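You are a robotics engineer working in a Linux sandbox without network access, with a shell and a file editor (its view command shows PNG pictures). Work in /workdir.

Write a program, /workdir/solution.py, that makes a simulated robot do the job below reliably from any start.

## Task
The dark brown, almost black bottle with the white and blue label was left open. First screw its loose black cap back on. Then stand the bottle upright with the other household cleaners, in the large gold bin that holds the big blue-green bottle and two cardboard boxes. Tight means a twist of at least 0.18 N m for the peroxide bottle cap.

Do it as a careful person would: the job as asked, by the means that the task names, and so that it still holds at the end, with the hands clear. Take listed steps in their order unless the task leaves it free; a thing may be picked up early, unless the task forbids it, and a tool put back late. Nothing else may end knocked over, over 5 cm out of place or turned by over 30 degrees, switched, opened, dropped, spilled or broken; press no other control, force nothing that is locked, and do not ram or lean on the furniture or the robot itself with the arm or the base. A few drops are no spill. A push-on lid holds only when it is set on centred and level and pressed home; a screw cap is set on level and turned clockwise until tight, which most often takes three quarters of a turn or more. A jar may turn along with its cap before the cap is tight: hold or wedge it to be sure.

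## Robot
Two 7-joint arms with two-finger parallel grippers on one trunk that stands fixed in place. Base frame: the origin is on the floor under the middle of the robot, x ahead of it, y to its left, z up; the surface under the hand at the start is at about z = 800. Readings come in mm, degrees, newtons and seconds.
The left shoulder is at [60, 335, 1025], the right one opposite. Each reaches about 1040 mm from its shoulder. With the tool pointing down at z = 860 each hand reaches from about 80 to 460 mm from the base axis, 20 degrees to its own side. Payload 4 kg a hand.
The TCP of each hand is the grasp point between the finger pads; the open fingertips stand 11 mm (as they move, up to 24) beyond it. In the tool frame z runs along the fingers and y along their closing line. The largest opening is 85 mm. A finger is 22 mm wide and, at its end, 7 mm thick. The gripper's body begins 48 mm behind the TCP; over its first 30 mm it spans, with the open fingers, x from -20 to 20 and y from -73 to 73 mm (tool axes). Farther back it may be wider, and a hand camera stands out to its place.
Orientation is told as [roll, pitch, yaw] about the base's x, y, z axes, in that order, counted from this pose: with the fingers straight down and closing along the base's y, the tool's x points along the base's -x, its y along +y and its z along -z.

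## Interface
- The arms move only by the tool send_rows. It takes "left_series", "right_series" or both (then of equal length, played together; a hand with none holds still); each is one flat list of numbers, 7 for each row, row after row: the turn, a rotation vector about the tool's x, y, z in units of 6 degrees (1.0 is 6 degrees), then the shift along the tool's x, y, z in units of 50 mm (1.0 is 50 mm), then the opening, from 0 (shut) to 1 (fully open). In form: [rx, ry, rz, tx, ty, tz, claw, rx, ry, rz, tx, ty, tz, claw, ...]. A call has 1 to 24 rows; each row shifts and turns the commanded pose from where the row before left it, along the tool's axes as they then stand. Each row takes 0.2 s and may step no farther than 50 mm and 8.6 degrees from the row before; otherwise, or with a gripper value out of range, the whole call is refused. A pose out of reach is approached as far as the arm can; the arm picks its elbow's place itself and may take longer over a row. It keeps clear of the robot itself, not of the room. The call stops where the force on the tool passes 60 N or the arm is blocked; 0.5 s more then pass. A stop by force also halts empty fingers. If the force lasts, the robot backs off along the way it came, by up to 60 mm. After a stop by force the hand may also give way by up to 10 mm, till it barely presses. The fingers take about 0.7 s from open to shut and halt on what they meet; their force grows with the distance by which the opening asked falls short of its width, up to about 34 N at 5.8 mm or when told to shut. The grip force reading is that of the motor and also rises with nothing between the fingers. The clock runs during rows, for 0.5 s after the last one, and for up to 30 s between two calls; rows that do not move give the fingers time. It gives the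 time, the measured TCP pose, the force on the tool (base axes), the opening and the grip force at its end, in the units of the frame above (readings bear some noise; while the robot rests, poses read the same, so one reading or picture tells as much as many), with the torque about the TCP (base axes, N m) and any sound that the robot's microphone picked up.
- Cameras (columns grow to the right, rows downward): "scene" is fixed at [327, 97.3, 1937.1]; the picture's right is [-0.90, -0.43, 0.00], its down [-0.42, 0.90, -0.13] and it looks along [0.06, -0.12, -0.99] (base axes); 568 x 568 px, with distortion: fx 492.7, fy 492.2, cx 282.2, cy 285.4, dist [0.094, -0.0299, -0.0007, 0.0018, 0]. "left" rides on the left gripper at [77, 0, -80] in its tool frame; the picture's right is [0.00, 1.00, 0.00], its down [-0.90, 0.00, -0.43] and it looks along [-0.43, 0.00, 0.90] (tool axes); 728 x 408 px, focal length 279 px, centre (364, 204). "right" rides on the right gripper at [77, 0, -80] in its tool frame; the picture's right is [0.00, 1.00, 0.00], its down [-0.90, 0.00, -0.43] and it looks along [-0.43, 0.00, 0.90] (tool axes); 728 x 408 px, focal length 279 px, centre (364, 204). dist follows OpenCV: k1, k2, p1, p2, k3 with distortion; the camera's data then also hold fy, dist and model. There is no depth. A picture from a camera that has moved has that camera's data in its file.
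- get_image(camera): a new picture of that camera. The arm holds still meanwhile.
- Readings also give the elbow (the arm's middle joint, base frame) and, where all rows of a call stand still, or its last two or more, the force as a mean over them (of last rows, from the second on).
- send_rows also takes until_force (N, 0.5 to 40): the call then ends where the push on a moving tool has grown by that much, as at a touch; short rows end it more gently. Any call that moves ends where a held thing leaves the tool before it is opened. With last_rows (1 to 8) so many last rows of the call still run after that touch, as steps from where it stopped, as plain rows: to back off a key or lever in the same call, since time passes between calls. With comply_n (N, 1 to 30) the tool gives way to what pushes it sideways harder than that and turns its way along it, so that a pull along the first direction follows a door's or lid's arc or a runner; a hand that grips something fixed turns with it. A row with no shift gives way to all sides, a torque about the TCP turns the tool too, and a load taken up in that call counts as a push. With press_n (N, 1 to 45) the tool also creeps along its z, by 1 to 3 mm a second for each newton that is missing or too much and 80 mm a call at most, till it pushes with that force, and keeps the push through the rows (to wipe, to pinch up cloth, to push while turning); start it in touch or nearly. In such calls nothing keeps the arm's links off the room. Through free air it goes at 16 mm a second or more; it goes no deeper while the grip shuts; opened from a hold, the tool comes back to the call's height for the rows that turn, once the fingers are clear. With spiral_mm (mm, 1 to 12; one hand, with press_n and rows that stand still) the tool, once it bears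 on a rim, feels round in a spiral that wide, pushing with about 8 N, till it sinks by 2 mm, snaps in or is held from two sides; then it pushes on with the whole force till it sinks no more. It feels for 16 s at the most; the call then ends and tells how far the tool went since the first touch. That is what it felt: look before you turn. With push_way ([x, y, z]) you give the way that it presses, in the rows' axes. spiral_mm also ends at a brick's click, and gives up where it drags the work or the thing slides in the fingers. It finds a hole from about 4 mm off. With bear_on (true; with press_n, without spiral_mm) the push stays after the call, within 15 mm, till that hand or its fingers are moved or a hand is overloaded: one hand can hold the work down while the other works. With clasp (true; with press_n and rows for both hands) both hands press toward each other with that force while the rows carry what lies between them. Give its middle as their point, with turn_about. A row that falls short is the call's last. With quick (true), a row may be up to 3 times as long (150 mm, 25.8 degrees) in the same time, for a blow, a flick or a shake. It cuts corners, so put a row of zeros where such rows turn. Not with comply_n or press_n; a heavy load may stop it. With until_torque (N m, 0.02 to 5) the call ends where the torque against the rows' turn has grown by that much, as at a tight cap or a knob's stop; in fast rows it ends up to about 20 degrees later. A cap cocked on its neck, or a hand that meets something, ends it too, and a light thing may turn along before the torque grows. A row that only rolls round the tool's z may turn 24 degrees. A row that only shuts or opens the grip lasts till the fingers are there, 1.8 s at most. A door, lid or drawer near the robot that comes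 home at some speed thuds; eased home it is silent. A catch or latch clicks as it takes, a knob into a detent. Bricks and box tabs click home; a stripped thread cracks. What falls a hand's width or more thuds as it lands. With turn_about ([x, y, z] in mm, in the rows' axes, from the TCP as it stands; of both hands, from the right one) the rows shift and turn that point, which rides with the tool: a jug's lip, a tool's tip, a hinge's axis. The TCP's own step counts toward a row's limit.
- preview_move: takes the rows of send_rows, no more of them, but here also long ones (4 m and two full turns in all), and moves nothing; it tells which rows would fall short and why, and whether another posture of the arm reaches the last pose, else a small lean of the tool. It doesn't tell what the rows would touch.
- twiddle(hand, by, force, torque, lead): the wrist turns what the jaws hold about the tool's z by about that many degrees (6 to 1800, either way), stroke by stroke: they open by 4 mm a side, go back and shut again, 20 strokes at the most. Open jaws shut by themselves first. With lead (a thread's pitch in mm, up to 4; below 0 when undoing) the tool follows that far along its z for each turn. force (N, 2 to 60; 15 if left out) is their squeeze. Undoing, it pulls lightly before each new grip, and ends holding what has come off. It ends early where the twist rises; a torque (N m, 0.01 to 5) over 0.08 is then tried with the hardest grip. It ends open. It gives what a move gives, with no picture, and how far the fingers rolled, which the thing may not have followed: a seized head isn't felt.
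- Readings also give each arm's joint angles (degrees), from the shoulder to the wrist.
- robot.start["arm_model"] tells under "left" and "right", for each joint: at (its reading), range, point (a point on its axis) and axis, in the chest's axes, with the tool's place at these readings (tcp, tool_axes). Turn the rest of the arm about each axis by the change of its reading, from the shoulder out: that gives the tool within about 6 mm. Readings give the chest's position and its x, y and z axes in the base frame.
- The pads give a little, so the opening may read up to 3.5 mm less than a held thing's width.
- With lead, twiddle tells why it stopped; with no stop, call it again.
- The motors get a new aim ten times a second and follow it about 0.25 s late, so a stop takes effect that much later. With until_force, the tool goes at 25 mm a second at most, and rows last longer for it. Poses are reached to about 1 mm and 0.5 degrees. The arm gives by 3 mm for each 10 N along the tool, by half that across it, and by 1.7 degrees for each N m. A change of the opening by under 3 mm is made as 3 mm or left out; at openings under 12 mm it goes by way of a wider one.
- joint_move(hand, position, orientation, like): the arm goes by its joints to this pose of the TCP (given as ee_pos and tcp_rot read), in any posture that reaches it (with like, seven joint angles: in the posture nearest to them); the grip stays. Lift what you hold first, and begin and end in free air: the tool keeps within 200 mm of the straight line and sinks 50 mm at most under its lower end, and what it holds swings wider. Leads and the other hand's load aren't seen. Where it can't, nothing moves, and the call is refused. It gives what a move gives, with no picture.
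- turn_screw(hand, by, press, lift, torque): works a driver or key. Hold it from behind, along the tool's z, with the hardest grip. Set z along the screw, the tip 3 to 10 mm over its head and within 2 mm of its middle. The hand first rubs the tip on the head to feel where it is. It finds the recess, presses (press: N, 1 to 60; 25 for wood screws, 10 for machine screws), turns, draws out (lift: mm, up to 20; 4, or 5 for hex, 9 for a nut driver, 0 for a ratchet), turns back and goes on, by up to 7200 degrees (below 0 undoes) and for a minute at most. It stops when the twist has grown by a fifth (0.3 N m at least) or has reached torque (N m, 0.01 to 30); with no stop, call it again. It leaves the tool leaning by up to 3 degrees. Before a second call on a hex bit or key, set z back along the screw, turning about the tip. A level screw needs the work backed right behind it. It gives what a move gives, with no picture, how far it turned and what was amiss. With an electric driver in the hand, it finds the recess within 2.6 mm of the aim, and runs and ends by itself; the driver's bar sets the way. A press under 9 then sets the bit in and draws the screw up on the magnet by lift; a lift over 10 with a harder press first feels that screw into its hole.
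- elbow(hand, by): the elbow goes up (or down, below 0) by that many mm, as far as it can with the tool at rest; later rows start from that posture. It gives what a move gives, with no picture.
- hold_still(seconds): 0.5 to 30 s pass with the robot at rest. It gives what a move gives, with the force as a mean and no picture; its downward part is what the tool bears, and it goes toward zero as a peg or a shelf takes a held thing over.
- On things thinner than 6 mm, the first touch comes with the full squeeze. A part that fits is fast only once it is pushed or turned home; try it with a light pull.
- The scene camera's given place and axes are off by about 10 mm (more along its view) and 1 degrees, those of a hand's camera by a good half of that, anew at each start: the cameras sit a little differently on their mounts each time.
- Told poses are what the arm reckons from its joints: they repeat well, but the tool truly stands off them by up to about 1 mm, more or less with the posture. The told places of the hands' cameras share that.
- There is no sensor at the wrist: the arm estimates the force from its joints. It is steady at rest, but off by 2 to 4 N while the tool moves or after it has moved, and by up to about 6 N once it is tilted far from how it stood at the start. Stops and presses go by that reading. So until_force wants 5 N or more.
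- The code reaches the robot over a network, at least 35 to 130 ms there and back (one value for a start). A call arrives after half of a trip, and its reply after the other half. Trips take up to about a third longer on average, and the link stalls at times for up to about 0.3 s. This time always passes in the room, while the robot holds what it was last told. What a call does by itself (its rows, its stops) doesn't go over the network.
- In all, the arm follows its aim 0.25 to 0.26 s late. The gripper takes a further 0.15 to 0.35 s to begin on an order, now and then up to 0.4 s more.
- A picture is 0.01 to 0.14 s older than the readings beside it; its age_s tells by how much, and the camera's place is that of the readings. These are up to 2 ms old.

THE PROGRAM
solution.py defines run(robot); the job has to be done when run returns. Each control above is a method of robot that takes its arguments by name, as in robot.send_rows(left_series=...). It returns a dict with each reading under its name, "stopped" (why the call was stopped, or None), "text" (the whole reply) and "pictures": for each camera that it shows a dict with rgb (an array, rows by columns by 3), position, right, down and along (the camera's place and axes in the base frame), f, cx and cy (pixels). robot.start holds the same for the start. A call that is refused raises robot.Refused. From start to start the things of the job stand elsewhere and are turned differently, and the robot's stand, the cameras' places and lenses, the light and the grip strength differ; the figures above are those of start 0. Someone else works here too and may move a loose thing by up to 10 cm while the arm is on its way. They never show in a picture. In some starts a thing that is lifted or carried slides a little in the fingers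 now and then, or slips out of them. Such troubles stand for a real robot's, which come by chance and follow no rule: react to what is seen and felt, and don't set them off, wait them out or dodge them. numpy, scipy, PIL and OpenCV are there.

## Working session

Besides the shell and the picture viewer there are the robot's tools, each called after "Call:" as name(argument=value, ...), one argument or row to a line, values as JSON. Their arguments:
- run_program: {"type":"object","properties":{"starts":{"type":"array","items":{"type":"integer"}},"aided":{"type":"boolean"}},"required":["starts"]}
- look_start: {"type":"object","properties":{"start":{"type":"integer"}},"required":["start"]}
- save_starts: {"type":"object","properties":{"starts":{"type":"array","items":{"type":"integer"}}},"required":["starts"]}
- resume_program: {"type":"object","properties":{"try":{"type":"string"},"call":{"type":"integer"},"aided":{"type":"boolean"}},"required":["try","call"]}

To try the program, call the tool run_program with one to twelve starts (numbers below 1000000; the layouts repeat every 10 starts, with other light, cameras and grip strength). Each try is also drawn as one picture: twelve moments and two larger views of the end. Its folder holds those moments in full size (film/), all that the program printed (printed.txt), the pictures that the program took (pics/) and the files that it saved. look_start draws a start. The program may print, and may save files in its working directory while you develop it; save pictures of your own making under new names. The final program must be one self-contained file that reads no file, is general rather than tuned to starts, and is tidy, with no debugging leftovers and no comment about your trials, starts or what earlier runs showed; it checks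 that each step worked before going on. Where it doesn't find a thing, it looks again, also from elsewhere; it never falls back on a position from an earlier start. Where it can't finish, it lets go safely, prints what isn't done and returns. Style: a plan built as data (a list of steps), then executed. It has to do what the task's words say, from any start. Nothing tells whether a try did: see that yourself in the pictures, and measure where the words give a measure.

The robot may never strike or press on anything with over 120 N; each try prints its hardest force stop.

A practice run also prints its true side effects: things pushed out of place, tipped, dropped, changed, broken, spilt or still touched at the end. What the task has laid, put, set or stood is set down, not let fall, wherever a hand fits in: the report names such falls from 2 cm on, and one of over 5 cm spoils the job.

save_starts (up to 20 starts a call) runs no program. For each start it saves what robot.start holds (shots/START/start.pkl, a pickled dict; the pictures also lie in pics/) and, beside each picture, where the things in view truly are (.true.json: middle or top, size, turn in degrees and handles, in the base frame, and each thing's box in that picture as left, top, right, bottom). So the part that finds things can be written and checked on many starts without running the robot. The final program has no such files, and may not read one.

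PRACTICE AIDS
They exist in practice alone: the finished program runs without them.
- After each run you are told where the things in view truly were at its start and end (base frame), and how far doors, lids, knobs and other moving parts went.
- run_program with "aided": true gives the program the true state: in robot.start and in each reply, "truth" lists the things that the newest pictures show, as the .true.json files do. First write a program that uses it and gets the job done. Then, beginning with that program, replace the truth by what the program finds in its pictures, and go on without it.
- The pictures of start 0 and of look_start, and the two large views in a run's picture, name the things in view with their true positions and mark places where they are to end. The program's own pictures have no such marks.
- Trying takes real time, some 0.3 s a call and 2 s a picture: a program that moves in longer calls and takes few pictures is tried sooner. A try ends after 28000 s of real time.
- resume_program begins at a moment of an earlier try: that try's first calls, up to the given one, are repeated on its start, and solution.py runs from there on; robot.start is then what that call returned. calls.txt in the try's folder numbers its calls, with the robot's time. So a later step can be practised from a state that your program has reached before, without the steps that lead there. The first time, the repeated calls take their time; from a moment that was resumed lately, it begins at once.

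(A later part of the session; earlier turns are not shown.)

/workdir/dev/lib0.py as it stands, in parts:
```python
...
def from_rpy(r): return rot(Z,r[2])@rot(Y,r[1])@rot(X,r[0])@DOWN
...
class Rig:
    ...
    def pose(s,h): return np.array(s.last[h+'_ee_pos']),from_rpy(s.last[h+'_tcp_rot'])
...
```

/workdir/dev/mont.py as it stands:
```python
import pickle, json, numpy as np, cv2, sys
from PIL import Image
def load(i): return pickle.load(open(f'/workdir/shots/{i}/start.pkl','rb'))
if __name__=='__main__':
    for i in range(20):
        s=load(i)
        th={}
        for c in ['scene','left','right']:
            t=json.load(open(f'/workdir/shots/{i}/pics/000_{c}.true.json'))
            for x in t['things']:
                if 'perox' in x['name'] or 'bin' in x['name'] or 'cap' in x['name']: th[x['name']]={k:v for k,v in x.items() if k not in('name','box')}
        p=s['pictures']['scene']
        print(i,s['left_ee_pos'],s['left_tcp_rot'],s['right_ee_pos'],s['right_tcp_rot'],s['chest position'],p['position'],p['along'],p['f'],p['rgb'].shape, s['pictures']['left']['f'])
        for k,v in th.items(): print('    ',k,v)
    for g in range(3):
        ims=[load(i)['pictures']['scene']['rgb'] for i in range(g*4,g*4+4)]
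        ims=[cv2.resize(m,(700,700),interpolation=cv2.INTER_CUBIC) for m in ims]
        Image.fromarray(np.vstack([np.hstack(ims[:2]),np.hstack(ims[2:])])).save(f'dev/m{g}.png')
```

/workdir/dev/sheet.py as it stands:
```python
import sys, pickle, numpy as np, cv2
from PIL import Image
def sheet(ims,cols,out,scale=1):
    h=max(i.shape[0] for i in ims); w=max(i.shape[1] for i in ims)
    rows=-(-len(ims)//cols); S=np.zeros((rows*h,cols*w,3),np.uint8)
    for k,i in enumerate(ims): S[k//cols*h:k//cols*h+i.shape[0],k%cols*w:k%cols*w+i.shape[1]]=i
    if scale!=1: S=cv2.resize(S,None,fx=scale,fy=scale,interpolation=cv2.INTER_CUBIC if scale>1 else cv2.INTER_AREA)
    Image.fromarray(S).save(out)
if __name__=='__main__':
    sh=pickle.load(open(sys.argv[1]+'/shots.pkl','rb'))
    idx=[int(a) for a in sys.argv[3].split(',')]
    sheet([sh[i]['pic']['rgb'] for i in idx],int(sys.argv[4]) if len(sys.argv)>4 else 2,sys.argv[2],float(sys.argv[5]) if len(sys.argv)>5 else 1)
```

View /workdir/dev/a.png

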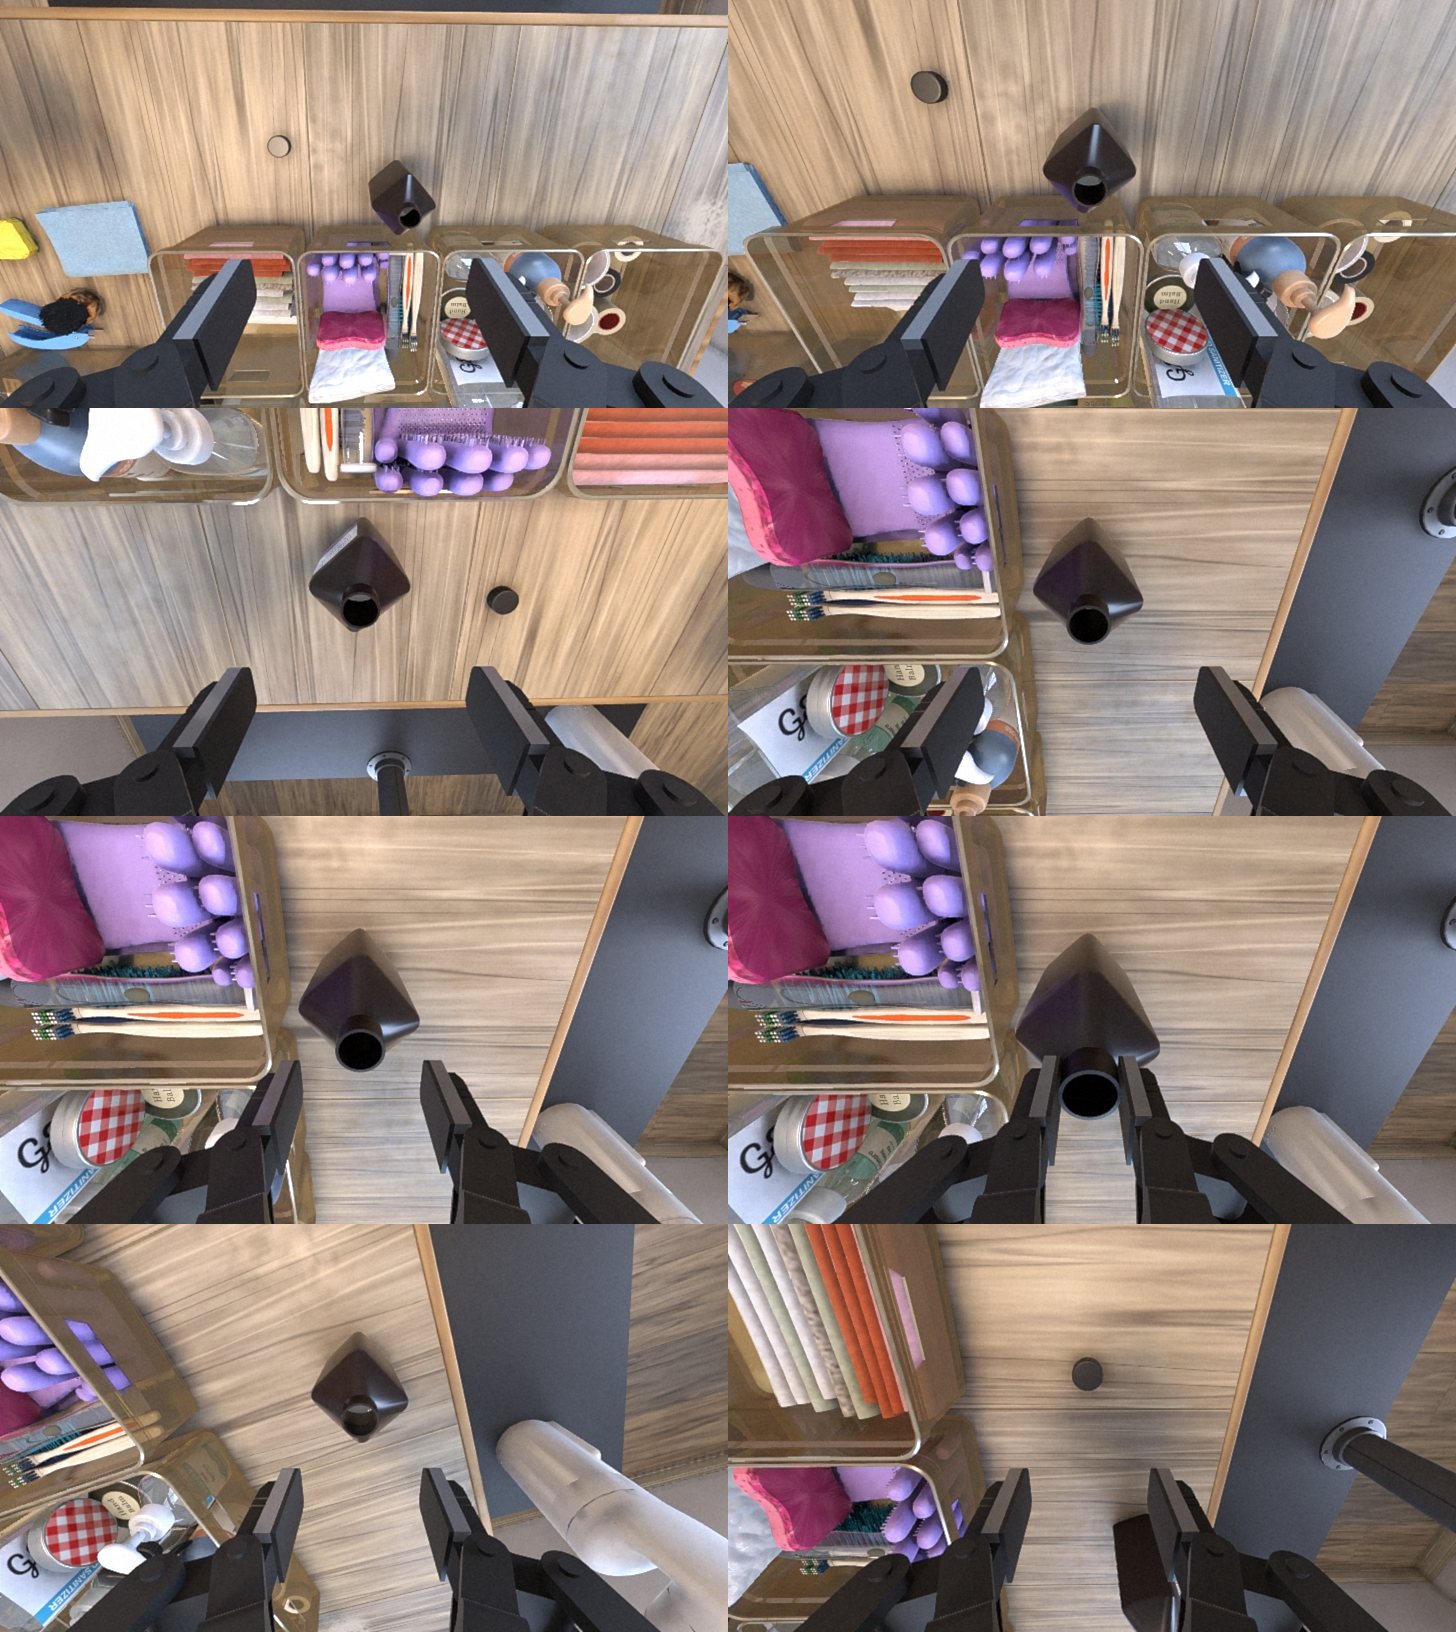

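```bash
cd /workdir/dev; python3 sheet.py ../runs/007_start2 a.png 10,12,13,14,16,17,18,20 2; python3 sheet.py ../runs/007_start2 b.png 21,22,25,26,27,28,32,33 2
```

```text
(no output)
```

View /workdir/dev/a.png

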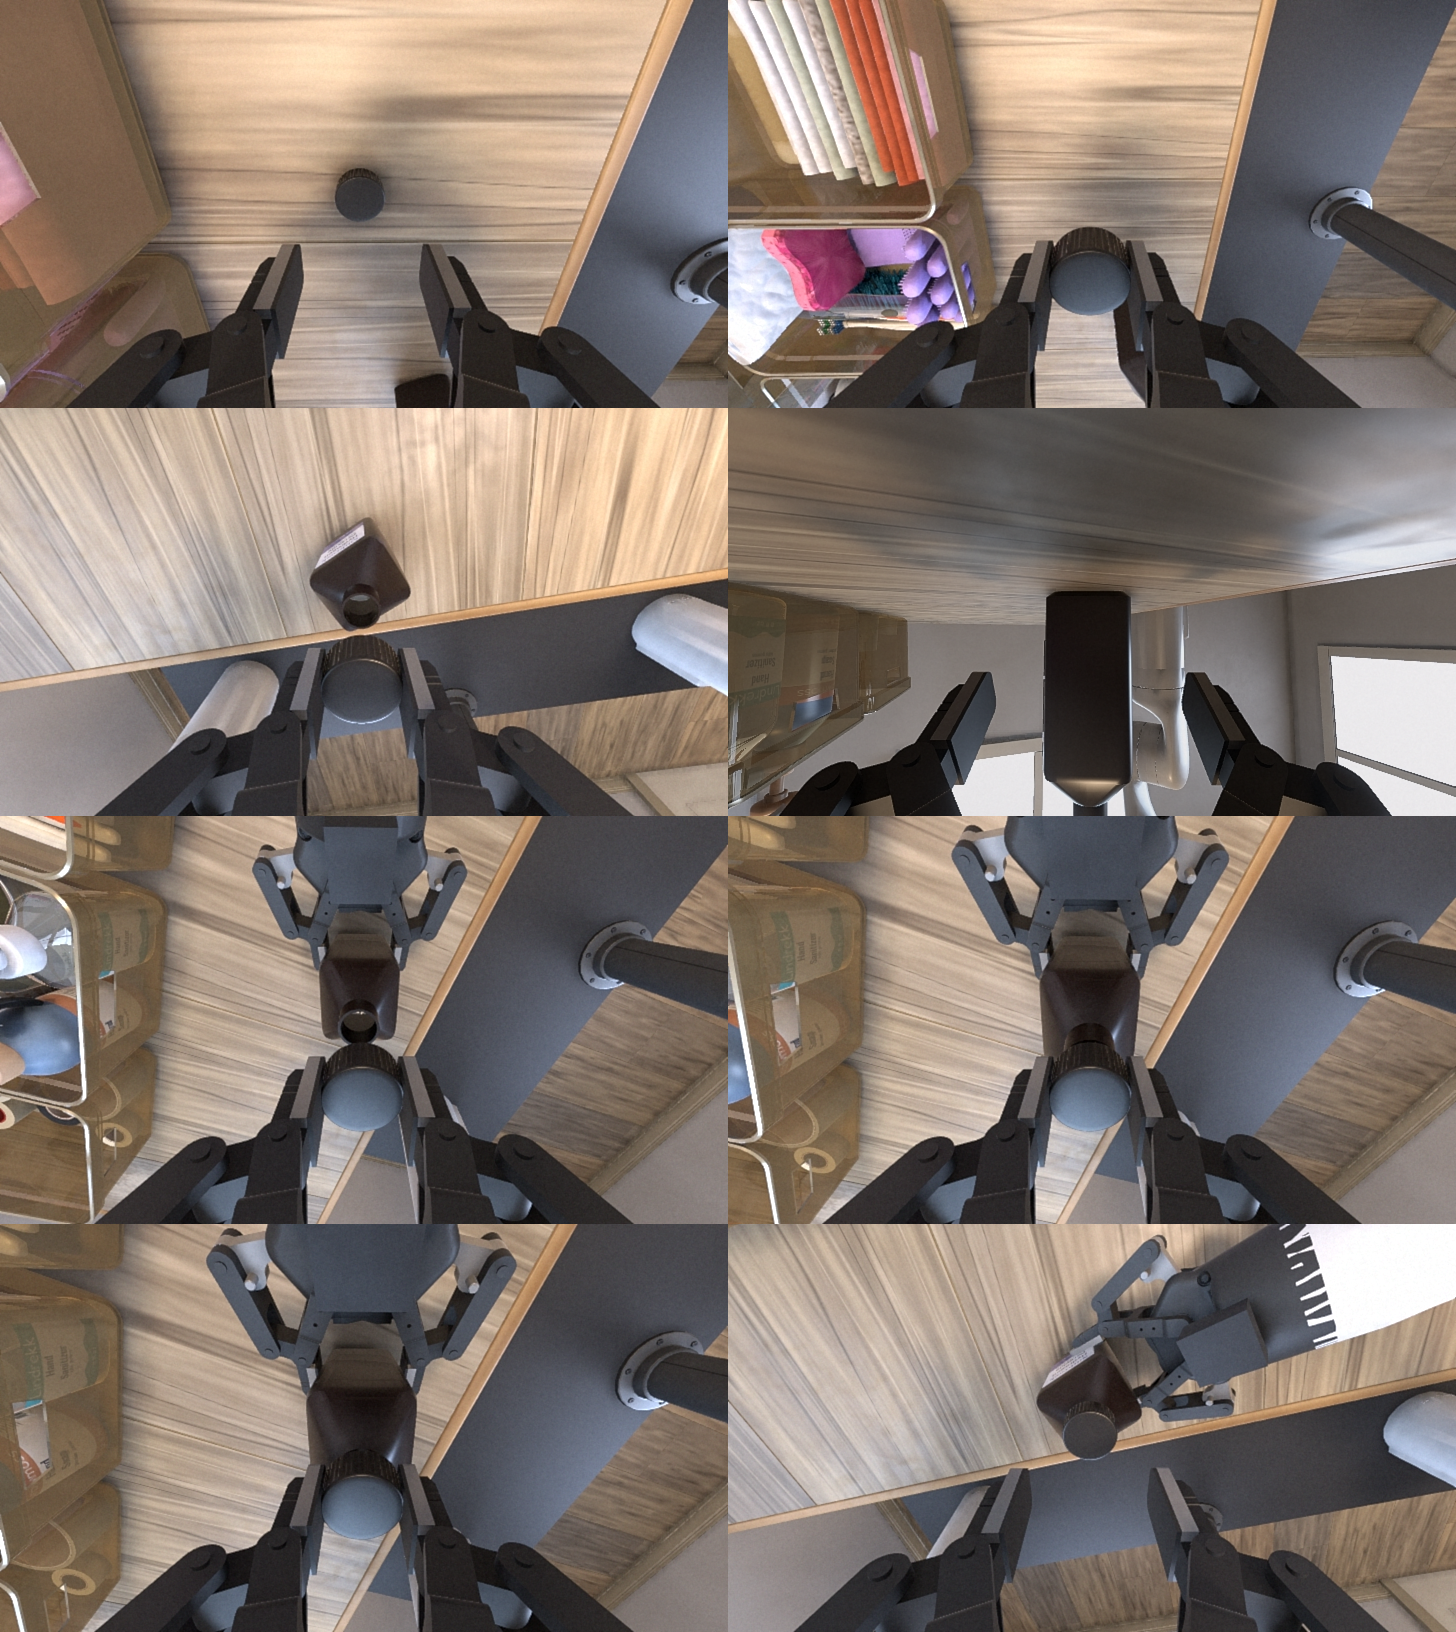

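View /workdir/dev/b.png

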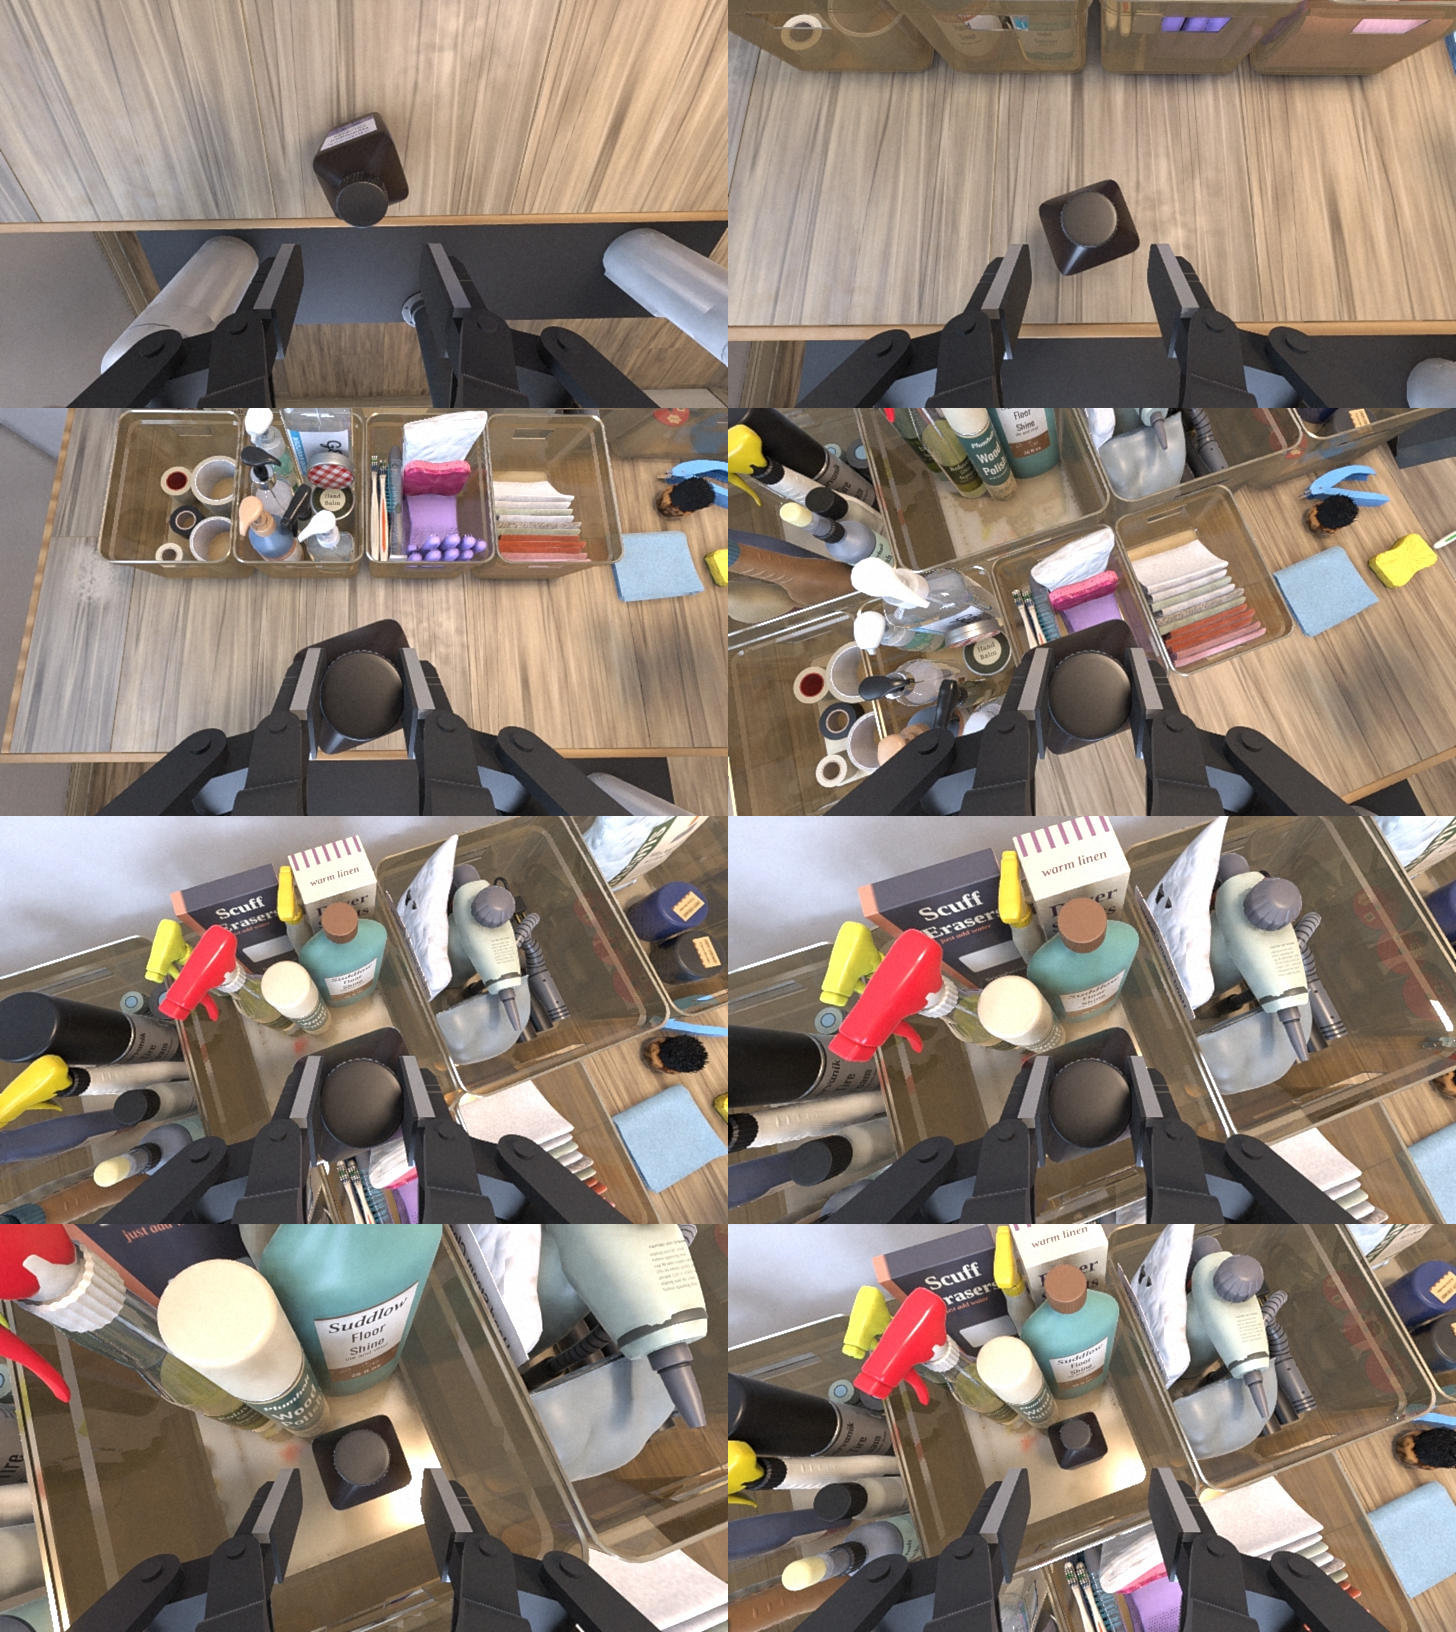

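```bash
cd /workdir/dev; python3 - <<'E'
import pickle,json,numpy as np
from lib0 import *
from mont import load
for i in range(20):
    s=load(i); th={}
    for c in ['scene','left','right']:
        for x in json.load(open(f'/workdir/shots/{i}/pics/000_{c}.true.json'))['things']: th[x['name']]=x
    g=lambda n,k: th[n].get(k) if n in th else None
    p=s['pictures']['left']
    print(i,s['left_ee_pos'],s['right_ee_pos'],round(s['left_joint angles'][6]),g('peroxide bottle','centre'),g('peroxide bottle','yaw'),g('peroxide bottle cap','centre'),g('household cleaner bin','top'),p['f'],p['cx'],p['cy'],p['rgb'].shape)
sh=pickle.load(open('../runs/007_start2/shots.pkl','rb'))
for s in sh[:4]+sh[25:27]:
    p=s['pic'];R=from_rpy(s['left_tcp_rot']);A=np.array([p['right'],p['down'],p['along']]).T
    np.set_printoptions(precision=4)
    print(p['right'],(R.T@A).T.ravel(),R.T@(np.array(p['position'])-s['left_ee_pos']),p.get('age_s'))
print(p.keys())
E
ls ../runs/007_start2 ../runs/007_start2/pics | head -20; cat ../runs/007_start2/pics/001*.json; head -c 1500 ../runs/007_start2/calls.txt
```

```text
0 [421.8, 182.8, 1153.4] [337.2, -166.5, 1190.0] 153 [300.0, 55.0, 880.0] -92.0 None [855.0, 58.0, 803.0] 279.3 364.0 204.0 (408, 728, 3)
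1 [413.1, 202.4, 1153.8] [437.3, -141.4, 1124.8] 150 [321.0, 86.0, 880.0] 118.0 None [855.0, 108.0, 803.0] 279.3 364.0 204.0 (408, 728, 3)
2 [425.7, 174.2, 1151.5] [429.4, -162.7, 1121.6] 152 [389.0, 53.0, 880.0] 130.0 None [855.0, 58.0, 803.0] 279.3 364.0 204.0 (408, 728, 3)
3 [391.4, 242.5, 1186.7] [447.4, -106.3, 1071.2] 130 [252.0, 87.0, 880.0] -132.0 None [855.0, 108.0, 803.0] 279.3 364.0 204.0 (408, 728, 3)
4 [409.7, 208.7, 1121.2] [412.3, -204.1, 1134.9] 154 [298.0, 19.0, 880.0] -128.0 None [855.0, 108.0, 803.0] 279.3 364.0 204.0 (408, 728, 3)
5 [404.9, 218.2, 1127.1] [348.8, -141.3, 1166.0] 155 [387.0, 89.0, 880.0] 163.0 None [855.0, 108.0, 803.0] 279.3 364.0 204.0 (408, 728, 3)
6 [397.1, 231.6, 1159.0] [348.7, -140.9, 1166.4] 144 [286.0, 51.0, 880.0] -144.0 None [855.0, 158.0, 803.0] 279.3 364.0 204.0 (408, 728, 3)
7 [399.9, 226.9, 1175.2] [433.2, -155.0, 1148.0] 154 [361.0, 129.0, 880.0] -47.0 None [855.0, 108.0, 803.0] 279.3 364.0 204.0 (408, 728, 3)
8 [455.5, 63.9, 1138.1] [376.2, -264.7, 1183.7] 142 [257.0, -88.0, 880.0] -47.0 None [855.0, 58.0, 803.0] 279.3 364.0 204.0 (408, 728, 3)
9 [340.8, 158.9, 1187.1] [425.3, -174.2, 1146.2] 149 [255.0, 73.0, 880.0] 41.0 None [855.0, 58.0, 803.0] 279.3 364.0 204.0 (408, 728, 3)
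10 [334.5, 172.5, 1176.3] [352.4, -132.0, 1176.4] 150 [300.0, 55.0, 880.0] -92.0 [330.0, -120.0, 808.0] [855.0, 58.0, 803.0] 279.3 364.0 204.0 (408, 728, 3)
11 [425.1, 175.4, 1106.3] [353.1, -132.2, 1186.5] 143 [321.0, 86.0, 880.0] 118.0 None [855.0, 108.0, 803.0] 279.3 364.0 204.0 (408, 728, 3)
12 [337.6, 165.7, 1198.7] [436.6, -144.5, 1131.0] 150 [389.0, 53.0, 880.0] 130.0 None [855.0, 58.0, 803.0] 279.3 364.0 204.0 (408, 728, 3)
13 [382.4, 255.3, 1159.7] [447.1, -105.6, 1123.0] 166 [252.0, 87.0, 880.0] -132.0 None [855.0, 108.0, 803.0] 279.3 364.0 204.0 (408, 728, 3)
14 [353.3, 130.4, 1151.6] [355.8, -121.7, 1195.4] 143 [298.0, 19.0, 880.0] -128.0 None [855.0, 108.0, 803.0] 279.3 364.0 204.0 (408, 728, 3)
15 [386.0, 250.5, 1189.3] [431.4, -158.2, 1091.7] 145 [387.0, 89.0, 880.0] 163.0 None [855.0, 108.0, 803.0] 279.3 364.0 204.0 (408, 728, 3)
16 [406.2, 215.8, 1094.5] [429.1, -166.3, 1105.9] 158 [286.0, 51.0, 880.0] -144.0 None [855.0, 158.0, 803.0] 279.3 364.0 204.0 (408, 728, 3)
17 [401.6, 223.7, 1121.7] [369.3, -71.6, 1173.2] 136 [361.0, 129.0, 880.0] -47.0 None [855.0, 108.0, 803.0] 279.3 364.0 204.0 (408, 728, 3)
18 [364.9, 91.3, 1177.4] [330.0, -180.9, 1184.5] 140 [257.0, -88.0, 880.0] -47.0 [330.0, -120.0, 808.0] [855.0, 58.0, 803.0] 279.3 364.0 204.0 (408, 728, 3)
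19 [343.4, 152.8, 1193.9] [413.5, -201.4, 1155.5] 148 [255.0, 73.0, 880.0] 41.0 None [855.0, 58.0, 803.0] 279.3 364.0 204.0 (408, 728, 3)
[-0.0007  1.      0.0024] [-0.0024  1.      0.0025 -0.9029 -0.0012 -0.4297 -0.4297 -0.0033  0.9029] [ 76.1822  -1.2551 -80.1097] 0.032
[ 0.0007  1.     -0.0053] [ 0.001   1.      0.0001 -0.9018  0.001  -0.4322 -0.4322  0.0005  0.9018] [ 75.7573  -1.3489 -79.7671] 0.04
[-0.0159 -0.9999  0.0069] [ 0.0016  1.     -0.0017 -0.9033  0.0006 -0.429  -0.429   0.0022  0.9033] [ 77.4915   0.3726 -80.2291] 0.045
[-1.      0.0017 -0.0051] [ 0.0018  1.     -0.0001 -0.9027  0.0016 -0.4303 -0.4303  0.0008  0.9027] [ 78.0201  -0.9915 -79.8687] 0.05
[-0.     -1.      0.0006] [ 0.0003  1.     -0.0005 -0.9043  0.0001 -0.4269 -0.4269  0.0006  0.9043] [ 76.6604   0.9    -79.7789] 0.046
[-0.3411 -0.94   -0.0019] [-0.0003  1.     -0.0014 -0.9032 -0.0009 -0.4294 -0.4294  0.0011  0.9031] [ 77.8464   0.6834 -79.2523] 0.032
dict_keys(['position', 'right', 'down', 'along', 'f', 'cx', 'cy', 'age_s', 'rgb'])
../runs/007_start2:
calls.txt
film
film.png
pics
printed.txt
shots.pkl
solution.py

../runs/007_start2/pics:
000_left.json
000_left.png
000_right.json
000_right.png
000_scene.json
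000_scene.png
004_left.json
004_left.png
006_left.json
006_left.png
1 10.0 s joint_move
2 11.6 s send_rows
3 11.7 s get_image
4 12.9 s send_rows
5 13.1 s get_image
6 18.5 s send_rows
7 18.6 s get_image
8 21.6 s send_rows
9 21.8 s get_image
10 23.1 s send_rows
11 23.2 s get_image
12 25.1 s send_rows
13 27.1 s send_rows
14 27.9 s send_rows
15 28.0 s get_image
16 30.7 s send_rows
17 30.8 s get_image
18 32.8 s send_rows
19 33.0 s get_image
20 34.4 s send_rows
21 35.7 s send_rows
22 35.8 s get_image
23 37.8 s send_rows
24 38.0 s get_image
25 39.2 s send_rows
26 39.4 s get_image
27 40.8 s send_rows
28 42.7 s send_rows
29 42.9 s get_image
30 44.8 s send_rows
31 45.0 s get_image
32 47.8 s send_rows
33 48.0 s get_image
34 50.6 s send_rows
35 51.9 s send_rows
36 52.1 s get_image
37 53.5 s send_rows
38 55.4 s send_rows
39 55.5 s get_image
40 57.8 s send_rows
41 57.9 s get_image
42 58.9 s send_rows
43 59.0 s get_image
44 61.3 s send_rows
45 61.4 s get_image
46 103.7 s twiddle
47 103.9 s get_image
48 105.1 s send_rows
49 105.2 s get_image
50 106.7 s send_rows
51 107.7 s send_rows
52 109.1 s send_rows
53 111.3 s send_rows
54 112.4 s send_rows
55 112.5 s get_image
56 114.5 s send_rows
57 114.6 s get_image
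58 115.9 s send_rows
59 117.4 s send_rows
60 117.5 s get_image
61 118.8 s send_rows
62 118.9 s get_image
63 121.0 s send_rows
64 121.1 s get_image
65 123.5 s send_rows
66 123.6 s get_image
67 126.1 s send_rows
68 126.2 s get_image
69 127.5 s send_rows
70 127.6 s get_image
71 129.6 s send_rows
72 129.8 s get_image
73 132.2 s send_rows
74 132.3 s get_image
7cat: '../runs/007_start2/pics/001*.json': No such file or directory
```

```bash
cd /workdir/dev; cat > p1.py <<'E'
"""Screw the cap back on the dark bottle, then stand the bottle in the bin with the cleaners.

The left hand looks and handles; the right hand holds the bottle while the cap is turned.
Lengths are in mm and angles in degrees, in the base frame unless said otherwise.
"""
from collections import Counter, namedtuple

import cv2
import numpy as np
from scipy.ndimage import map_coordinates

X, Y, Z = np.eye(3)
POINTING_DOWN = np.diag([-1.0, 1.0, -1.0])

# The room: the top of the counter and its free strip between the front edge and the bins.
COUNTER = 800.0
STRIP_X, STRIP_Y = (160.0, 450.0), (-380.0, 420.0)

# The things of the job.
BODY_HALF, BODY_CORNER, BODY_HEIGHT = (31.3, 28.3), 8.0, 116.5
NECK_RADIUS, NECK_FOOT, NECK_TOP = 12.4, 144.0, 160.0
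CAP_RADIUS, CAP_HEIGHT = 16.1, 17.0
CAP_TIGHT_AT = 146.5

# The hand camera in the tool frame: its place, and its right, down and along as columns.
CAMERA_PLACE = np.array([77.0, 0.0, -80.0])
CAMERA_AXES = np.array([[0.0, -0.903, -0.4297], [1.0, 0.0, 0.0], [0.0, -0.4297, 0.903]])


# ---------------------------------------------------------------- geometry

def rotation(vector):
    """The matrix of a rotation vector in degrees."""
    return cv2.Rodrigues(np.radians(np.asarray(vector, float)))[0]


def rotation_vector(matrix):
    return np.degrees(cv2.Rodrigues(matrix)[0].ravel())


def tool(heading, tilt=0.0):
    """Tool axes with the camera behind the fingers, which lean toward the heading by the tilt."""
    return rotation(Z * heading) @ rotation(Y * -tilt) @ POINTING_DOWN


def from_angles(angles):
    roll, pitch, yaw = angles
    return rotation(Z * yaw) @ rotation(Y * pitch) @ rotation(X * roll) @ POINTING_DOWN


def wrap(angle, period=360.0):
    return (angle + period / 2) % period - period / 2


def at(place, height):
    return np.array([place[0], place[1], height], float)


def apart(one, other):
    """The level distance between two places."""
    return float(np.hypot(one[0] - other[0], one[1] - other[1]))


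def ring(radius, height, half=(0.0, 0.0), count=36):
    """Points round a level circle, or round a rectangle with round corners."""
    angles = (np.arange(count) + 0.5) * 2 * np.pi / count
    unit = np.c_[np.cos(angles), np.sin(angles)]
    straight = np.maximum(np.subtract(half, radius), 0)
    return np.c_[unit * radius + np.sign(unit) * straight, np.full(count, height)]


def drum(radius, low, high, count=36):
    return np.vstack([ring(radius, low, count=count), ring(radius, high, count=count)])


def placed(points, pose):
    """Points of a thing at a pose: the middle of its foot, its yaw, and its lean about x and y."""
    return points @ (rotation([pose[4], pose[5], 0]) @ rotation(Z * pose[3])).T + pose[:3]


Shape = namedtuple("Shape", "name parts rough yaws")

BODY = np.vstack([ring(BODY_CORNER, 0, BODY_HALF), ring(BODY_CORNER, BODY_HEIGHT, BODY_HALF),
                  ring(NECK_RADIUS, NECK_FOOT)])
ROUGH_BOTTLE = np.vstack([drum(33, 0, BODY_HEIGHT, 12), ring(NECK_RADIUS, NECK_TOP, count=12)])
OPEN_BOTTLE = Shape("bottle", [BODY, drum(NECK_RADIUS, NECK_FOOT, NECK_TOP)],
                    ROUGH_BOTTLE, range(0, 180, 30))
CLOSED_BOTTLE = Shape("bottle", [BODY, drum(CAP_RADIUS, CAP_TIGHT_AT, CAP_TIGHT_AT + CAP_HEIGHT)],
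                      ROUGH_BOTTLE, range(0, 180, 30))
CAP = Shape("cap", [drum(CAP_RADIUS, 0, CAP_HEIGHT)], drum(CAP_RADIUS, 0, CAP_HEIGHT, 12), [0])


# ---------------------------------------------------------------- seeing

def hull_of(pixels):
    """The corners of the convex hull in order, and the outward normal of each side."""
    order = cv2.convexHull(pixels.astype(np.float32), returnPoints=False).ravel()
    sides = np.roll(pixels[order], -1, axis=0) - pixels[order]
    normals = np.c_[sides[:, 1], -sides[:, 0]] / (np.linalg.norm(sides, axis=1)[:, None] + 1e-9)
    return order, normals


def covered(pixels, by, margin):
    """Which pixels lie in the convex hull of the others, or within a margin of it."""
    order, normals = hull_of(by)
    return (pixels @ normals.T - (by[order] * normals).sum(1)).max(1) < margin


class View:
    """A picture of the left hand's camera, with the pose of the tool that it was taken from."""

    def __init__(self, reply, mount):
        picture = reply["pictures"]["left"]
        self.rgb = picture["rgb"]
        grey = cv2.cvtColor(self.rgb, cv2.COLOR_RGB2GRAY).astype(np.float32)
        self.grey = cv2.GaussianBlur(grey, (0, 0), 0.7)
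        self.focal, self.centre = picture["f"], np.array([picture["cx"], picture["cy"]])
        self.tcp = np.array(reply["left_ee_pos"], float)
        self.axes = from_angles(reply["left_tcp_rot"])
        self.mount = mount
        gap = reply["left_gripper_width"] / 2 - 1
        self.in_the_way = [
            self.tcp + np.array([[x, side * y, z] for z, deep, wide in
                                 ((26, 12, gap + 12), (-5, 14, gap + 26), (-45, 21, 80))
                                 for x in (-deep, deep) for y in (gap, wide)]) @ self.axes.T
            for side in (-1, 1)]

    def camera(self, mount=None):
        """The camera's place and axes, given how it sits off its mount (shift and turn)."""
        mount = self.mount if mount is None else mount
        return (self.tcp + self.axes @ (CAMERA_PLACE + mount[:3]),
                self.axes @ rotation(mount[3:]) @ CAMERA_AXES)

    def project(self, points, mount=None):
        place, axes = self.camera(mount)
        local = (points - place) @ axes
        return local[..., :2] / np.maximum(local[..., 2:], 1.0) * self.focal + self.centre

    def on_level(self, pixels, height):
        """Where the rays through the pixels meet a level plane."""
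        place, axes = self.camera()
        rays = np.c_[(pixels - self.centre) / self.focal, np.ones(len(pixels))] @ axes.T
        return place + rays * ((height - place[2]) / rays[:, 2:])

    def shows(self, pixels, mount=None):
        """Which pixels are in the picture and not behind the fingers or what they hold."""
        seen = ((pixels > 3) & (pixels < 2 * self.centre - 4)).all(1)
        for thing in self.in_the_way:
            seen &= ~covered(pixels, self.project(thing, mount), 2.0)
        return seen

    def brightness(self, pixels):
        return map_coordinates(self.grey, [pixels[..., 1], pixels[..., 0]], order=1, mode="nearest")


def outline(view, parts, pose, mount):
    """Points of a thing that lie on its visible outline, with the outline's normals in the picture."""
    drawn = [view.project(placed(part, pose), mount) for part in parts]
    points, normals = [], []
    for part, pixels in zip(parts, drawn):
        order, outward = hull_of(pixels)
        following = np.roll(order, -1)
        length = np.r_[0, np.cumsum(np.linalg.norm(pixels[following] - pixels[order], axis=1))]
        along = np.arange(0, length[-1], max(1.5, length[-1] / 200))
        side = np.searchsorted(length, along, side="right") - 1
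        share = ((along - length[side]) / np.diff(length)[side])[:, None]
        found = part[order[side]] * (1 - share) + part[following[side]] * share
        spots = view.project(placed(found, pose), mount)
        keep = view.shows(spots, mount)
        for other in drawn:
            if other is not pixels:
                keep &= ~covered(spots, other, 1.5)
        points.append(found[keep])
        normals.append(outward[side][keep])
    return np.vstack(points), np.vstack(normals)


def edges(view, pixels, normals, reach):
    """The clearest step from dark to light along each normal, and whether it is clear enough."""
    steps = np.arange(-reach - 1.25, reach + 1.3, 0.25)
    values = view.brightness(pixels[:, None] + steps[:, None] * normals[:, None])
    rise = values[:, 4:] - values[:, :-4]
    contrast = rise / (values[:, 4:] + values[:, :-4] + 20)
    rows = np.arange(len(pixels))
    best = (rise * np.abs(contrast))[:, 3:-3].argmax(1) + 3
    best += np.stack([rise[rows, best + k] for k in range(-2, 3)]).argmax(0) - 2
    before, peak, after = rise[rows, best - 1], rise[rows, best], rise[rows, best + 1]
    shift = np.clip((after - before) / (2 * np.maximum(2 * peak - before - after, 1e-6)), -0.5, 0.5)
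    offsets = steps[best + 2] + shift / 4
    return pixels + offsets[:, None] * normals, contrast[rows, best] > 0.025


Fit = namedtuple("Fit", "pose mount support")

STANDING = (30, 30, 0, 20, 0, 0)
COARSE_TO_FINE = (10, 7, 5, 3, 2, 1.5)


def fit(views, parts, pose, spread=STANDING, mount_spread=(0,) * 6, reaches=COARSE_TO_FINE):
    """Fit a dark thing's outline to the pictures; the spreads say how far each figure is free.

    The support is the share of the outline that lies on an edge, in the picture where it is least.
    """
    first = np.r_[pose, views[0].mount].astype(float)
    spread = np.r_[spread, mount_spread].astype(float)
    free = np.diag(spread)[spread > 0]
    moved = np.zeros(len(free))

    def misses(figures):
        return [((view.project(placed(points, figures[:6]), figures[6:]) - found) * normals).sum(1)
                for view, points, normals, found, _ in matches]

    for reach in reaches:
        figures, matches = first + moved @ free, []
        for view in views:
            points, normals = outline(view, parts, figures[:6], figures[6:])
            if len(points) < 20:
                return Fit(first[:6], first[6:], 0.0)
            pixels = view.project(placed(points, figures[:6]), figures[6:])
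            matches.append((view, points, normals, *edges(view, pixels, normals, reach)))
        clear = np.concatenate([match[4] for match in matches])
        miss = np.concatenate(misses(figures))
        slopes = np.stack([(np.concatenate(misses(figures + 1e-3 * way)) - miss) / 1e-3
                           for way in free], axis=1)
        step = np.zeros(len(free))
        for _ in range(6):
            weights = clear / (1 + ((miss + slopes @ step) / (reach / 4)) ** 2)
            weighted = slopes.T * weights
            step = -np.linalg.solve(weighted @ slopes + np.eye(len(free)), weighted @ miss + moved)
        moved += step
    figures = first + moved @ free
    support = min(np.mean(match[4] & (np.abs(miss) < 1.0))
                  for match, miss in zip(matches, misses(figures)))
    return Fit(figures[:6], figures[6:], float(support))


def dark_places(view, shape, count):
    """The places on the counter where a thing of this shape would best explain a dark patch."""
    grid = np.mgrid[STRIP_X[0]:STRIP_X[1]:5, STRIP_Y[0]:STRIP_Y[1]:5].reshape(2, -1).T
    grid = np.c_[grid, np.full(len(grid), COUNTER)]
    grid = grid[view.shows(view.project(grid + shape.rough.mean(0)))]
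    pixels = view.project(grid[:, None] + shape.rough)
    farthest = (pixels @ ring(1, 0, count=16)[:, :2].T).argmax(1)
    rim = np.take_along_axis(pixels, farthest[..., None], axis=1)
    middle = rim.mean(1, keepdims=True)
    core, inside, outside = (np.log(view.brightness(middle + scale * (rim - middle)) + 10)
                             for scale in (0.4, 0.75, 1.3))
    score = np.clip(outside - np.maximum(inside, core.mean(1, keepdims=True)), -0.3, 0.8).mean(1)
    places = []
    while len(places) < count and len(score) and score.max() > 0.05:
        places.append(grid[score.argmax()])
        score[np.linalg.norm(grid - places[-1], axis=1) < 25] = 0
    return places


def search(view, shape, enough=0.7):
    """The pose of a thing that stands anywhere on the counter in this picture, or None."""
    for place in dark_places(view, shape, 3):
        best = max((fit([view], shape.parts, np.r_[place, yaw, 0, 0]) for yaw in shape.yaws),
                   key=lambda result: result.support)
        if best.support >= enough:
            return best.pose
    return None
E
cat > tv1.py <<'E'
import pickle,sys,time,numpy as np
from p1 import *
np.set_printoptions(precision=2,suppress=True,linewidth=200)
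def mk(s,mount): return View({**s,'pictures':{'left':s['pic']}},mount)
def T(s,n):
    for x in s['truth']:
        if x['name']==n: return x
if __name__=='__main__':
  for run in ['007_start1','007_start2','007_start8']:
    sh=pickle.load(open(f'../runs/{run}/shots.pkl','rb'))
    m=np.zeros(6); print(run)
    vs=[mk(s,m) for s in sh[:5]]
    for v,s in zip(vs,sh):
        for shp,n in ((OPEN_BOTTLE,'peroxide bottle'),(CAP,'peroxide bottle cap')):
            t=time.time();out=[]
            for pl in dark_places(v,shp,3):
                b=max((fit([v],shp.parts,np.r_[pl,y,0,0]) for y in shp.yaws),key=lambda r:r.support); out.append((b.pose[[0,1,3]].round(1).tolist(),round(b.support,2)))
            x=T(s,n); print(' ',s['tag'],shp.name,x and (x['centre'],x['yaw']),out,round(time.time()-t,2))
    p=search(vs[1],OPEN_BOTTLE)
    r=fit(vs[:4],OPEN_BOTTLE.parts,p,mount_spread=(5,5,5,.6,.6,.6)); print('CAL',r)
E
python3 tv1.py
```

```text
007_start1
  survey bottle ([321.0, 86.0, 880.0], 118.0) [([319.6, 92.3, 118.2], 0.74), ([328.3, 74.5, 116.3], 0.36), ([333.2, 104.5, 130.6], 0.39)] 0.22
  survey cap ([330.0, -70.0, 808.0], -90.0) [([339.3, 154.5, -0.9], 0.3), ([360.5, 109.5, 2.0], 0.5), ([298.5, 117.2, -1.2], 0.41)] 0.05
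  over bottle ([321.0, 86.0, 880.0], 118.0) [([321.5, 93.1, 121.3], 0.68), ([350.2, 80.6, 12.2], 0.26), ([340.9, 102.6, 117.3], 0.4)] 0.16
  over cap ([330.0, -70.0, 808.0], -90.0) [([384.6, 99.0, 1.4], 0.47), ([363.2, 132.5, -4.0], 0.49), ([331.1, -58.5, -5.2], 0.72)] 0.04
  over bottle ([321.0, 86.0, 880.0], 118.0) [([322.5, 78.0, 119.3], 0.49), ([302.8, 68.6, 118.2], 0.37), ([292.6, 87.4, 118.4], 0.22)] 0.16
  over cap ([330.0, -70.0, 808.0], -90.0) [([248.9, 68.4, -2.1], 0.53), ([332.4, -75.3, -5.0], 0.64), ([293.8, 113.2, -2.8], 0.44)] 0.05
  over bottle ([321.0, 86.0, 880.0], 118.0) [([313.3, 85.8, 116.6], 0.55), ([325.9, 63.2, 118.3], 0.34), ([307.4, 107.0, 29.2], 0.38)] 0.16
  over cap ([330.0, -70.0, 808.0], -90.0) [([310.1, 166.5, -3.4], 0.54), ([348.9, 110.8, 0.0], 0.33), ([271.4, 141.9, -1.0], 0.47)] 0.03
  near bottle ([321.0, 86.0, 880.0], 118.0) [([313.2, 85.7, 119.4], 0.57), ([324.4, 62.4, 113.9], 0.24), ([300.3, 109.4, 120.3], 0.41)] 0.15
  near cap ([330.0, -70.0, 808.0], -90.0) [([311.5, 178.6, -0.8], 0.55), ([351.3, 113.6, -5.4], 0.31), ([269.2, 147.4, 3.6], 0.45)] 0.03Traceback (most recent call last):
  File "/workdir/dev/tv1.py", line 20, in <module>
    r=fit(vs[:4],OPEN_BOTTLE.parts,p,mount_spread=(5,5,5,.6,.6,.6)); print('CAL',r)
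  File "/workdir/dev/p1.py", line 214, in fit
    figures, matches = first + moved @ free, []
                       ~~~~~~^~~~~~~~~~~~~~
ValueError: operands could not be broadcast together with shapes (7,) (12,) 
```

```bash
cd /workdir/dev; cat > ov.py <<'E'
from tv1 import *
from sheet import sheet
def overlay(v,parts,pose,mount=None,size=90,k=4):
    mount=v.mount if mount is None else mount
    pts,n=outline(v,parts,pose,mount); px=v.project(placed(pts,pose),mount); e,c=edges(v,px,n,1.5)
    ctr=v.project(placed(np.vstack(parts),pose),mount); ctr=(ctr.min(0)+ctr.max(0))/2; o=np.round(ctr-size/2)
    im=cv2.warpAffine(v.rgb,np.array([[k,0,-o[0]*k],[0,k,-o[1]*k]],float),(size*k,size*k),flags=cv2.INTER_CUBIC)
    for p,q,ok,nn in zip(px,e,c,n):
        good=ok and abs((p-q)@nn)<1
        cv2.circle(im,tuple(np.round((p-o)*k).astype(int)),1,(0,255,0) if good else (255,0,0) if ok else (0,100,255),-1)
    return im
if __name__=='__main__':
  ims=[]
  for run in ['007_start1','007_start2','007_start8']:
    sh=pickle.load(open(f'../runs/{run}/shots.pkl','rb'))
    m=np.zeros(6); vs=[mk(s,m) for s in sh[:5]]
    p=search(vs[1],OPEN_BOTTLE,0.4)
    r=fit(vs[:4],OPEN_BOTTLE.parts,p,mount_spread=(5,5,5,.6,.6,.6),reaches=(14,10,7,5,3,2,1.5)); print('CAL',r,T(sh[0],'peroxide bottle'))
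    ims+=[overlay(v,OPEN_BOTTLE.parts,r.pose,r.mount,size=150,k=3) for v in vs[1:4]]
  sheet(ims,3,'a.png')
E
python3 ov.py
```

```text
CAL Fit(pose=array([321.44,  85.57, 800.  , 116.95,   0.  ,   0.  ]), mount=array([ 1.21, -4.25, -5.27,  0.32,  0.03,  1.43]), support=0.7424242424242424) {'name': 'peroxide bottle', 'centre': [321.0, 86.0, 880.0], 'size': [64.0, 56.0, 160.0], 'yaw': 118.0, 'tilt': 0, 'foot_top_z': [800.0, 960.0]}
CAL Fit(pose=array([389.2 ,  52.71, 800.  , 130.14,   0.  ,   0.  ]), mount=array([-4.26,  0.15,  2.59, -0.79,  0.21, -0.08]), support=0.6596858638743456) {'name': 'peroxide bottle', 'centre': [389.0, 53.0, 880.0], 'size': [64.0, 56.0, 160.0], 'yaw': 130.0, 'tilt': 0, 'foot_top_z': [800.0, 960.0]}
CAL Fit(pose=array([258.41, -88.3 , 800.  ,  44.18,   0.  ,   0.  ]), mount=array([ 3.51,  3.66,  3.5 , -0.18, -1.58,  1.92]), support=0.18518518518518517) {'name': 'peroxide bottle', 'centre': [257.0, -88.0, 880.0], 'size': [64.0, 56.0, 160.0], 'yaw': -47.0, 'tilt': 0, 'foot_top_z': [800.0, 960.0]}
```

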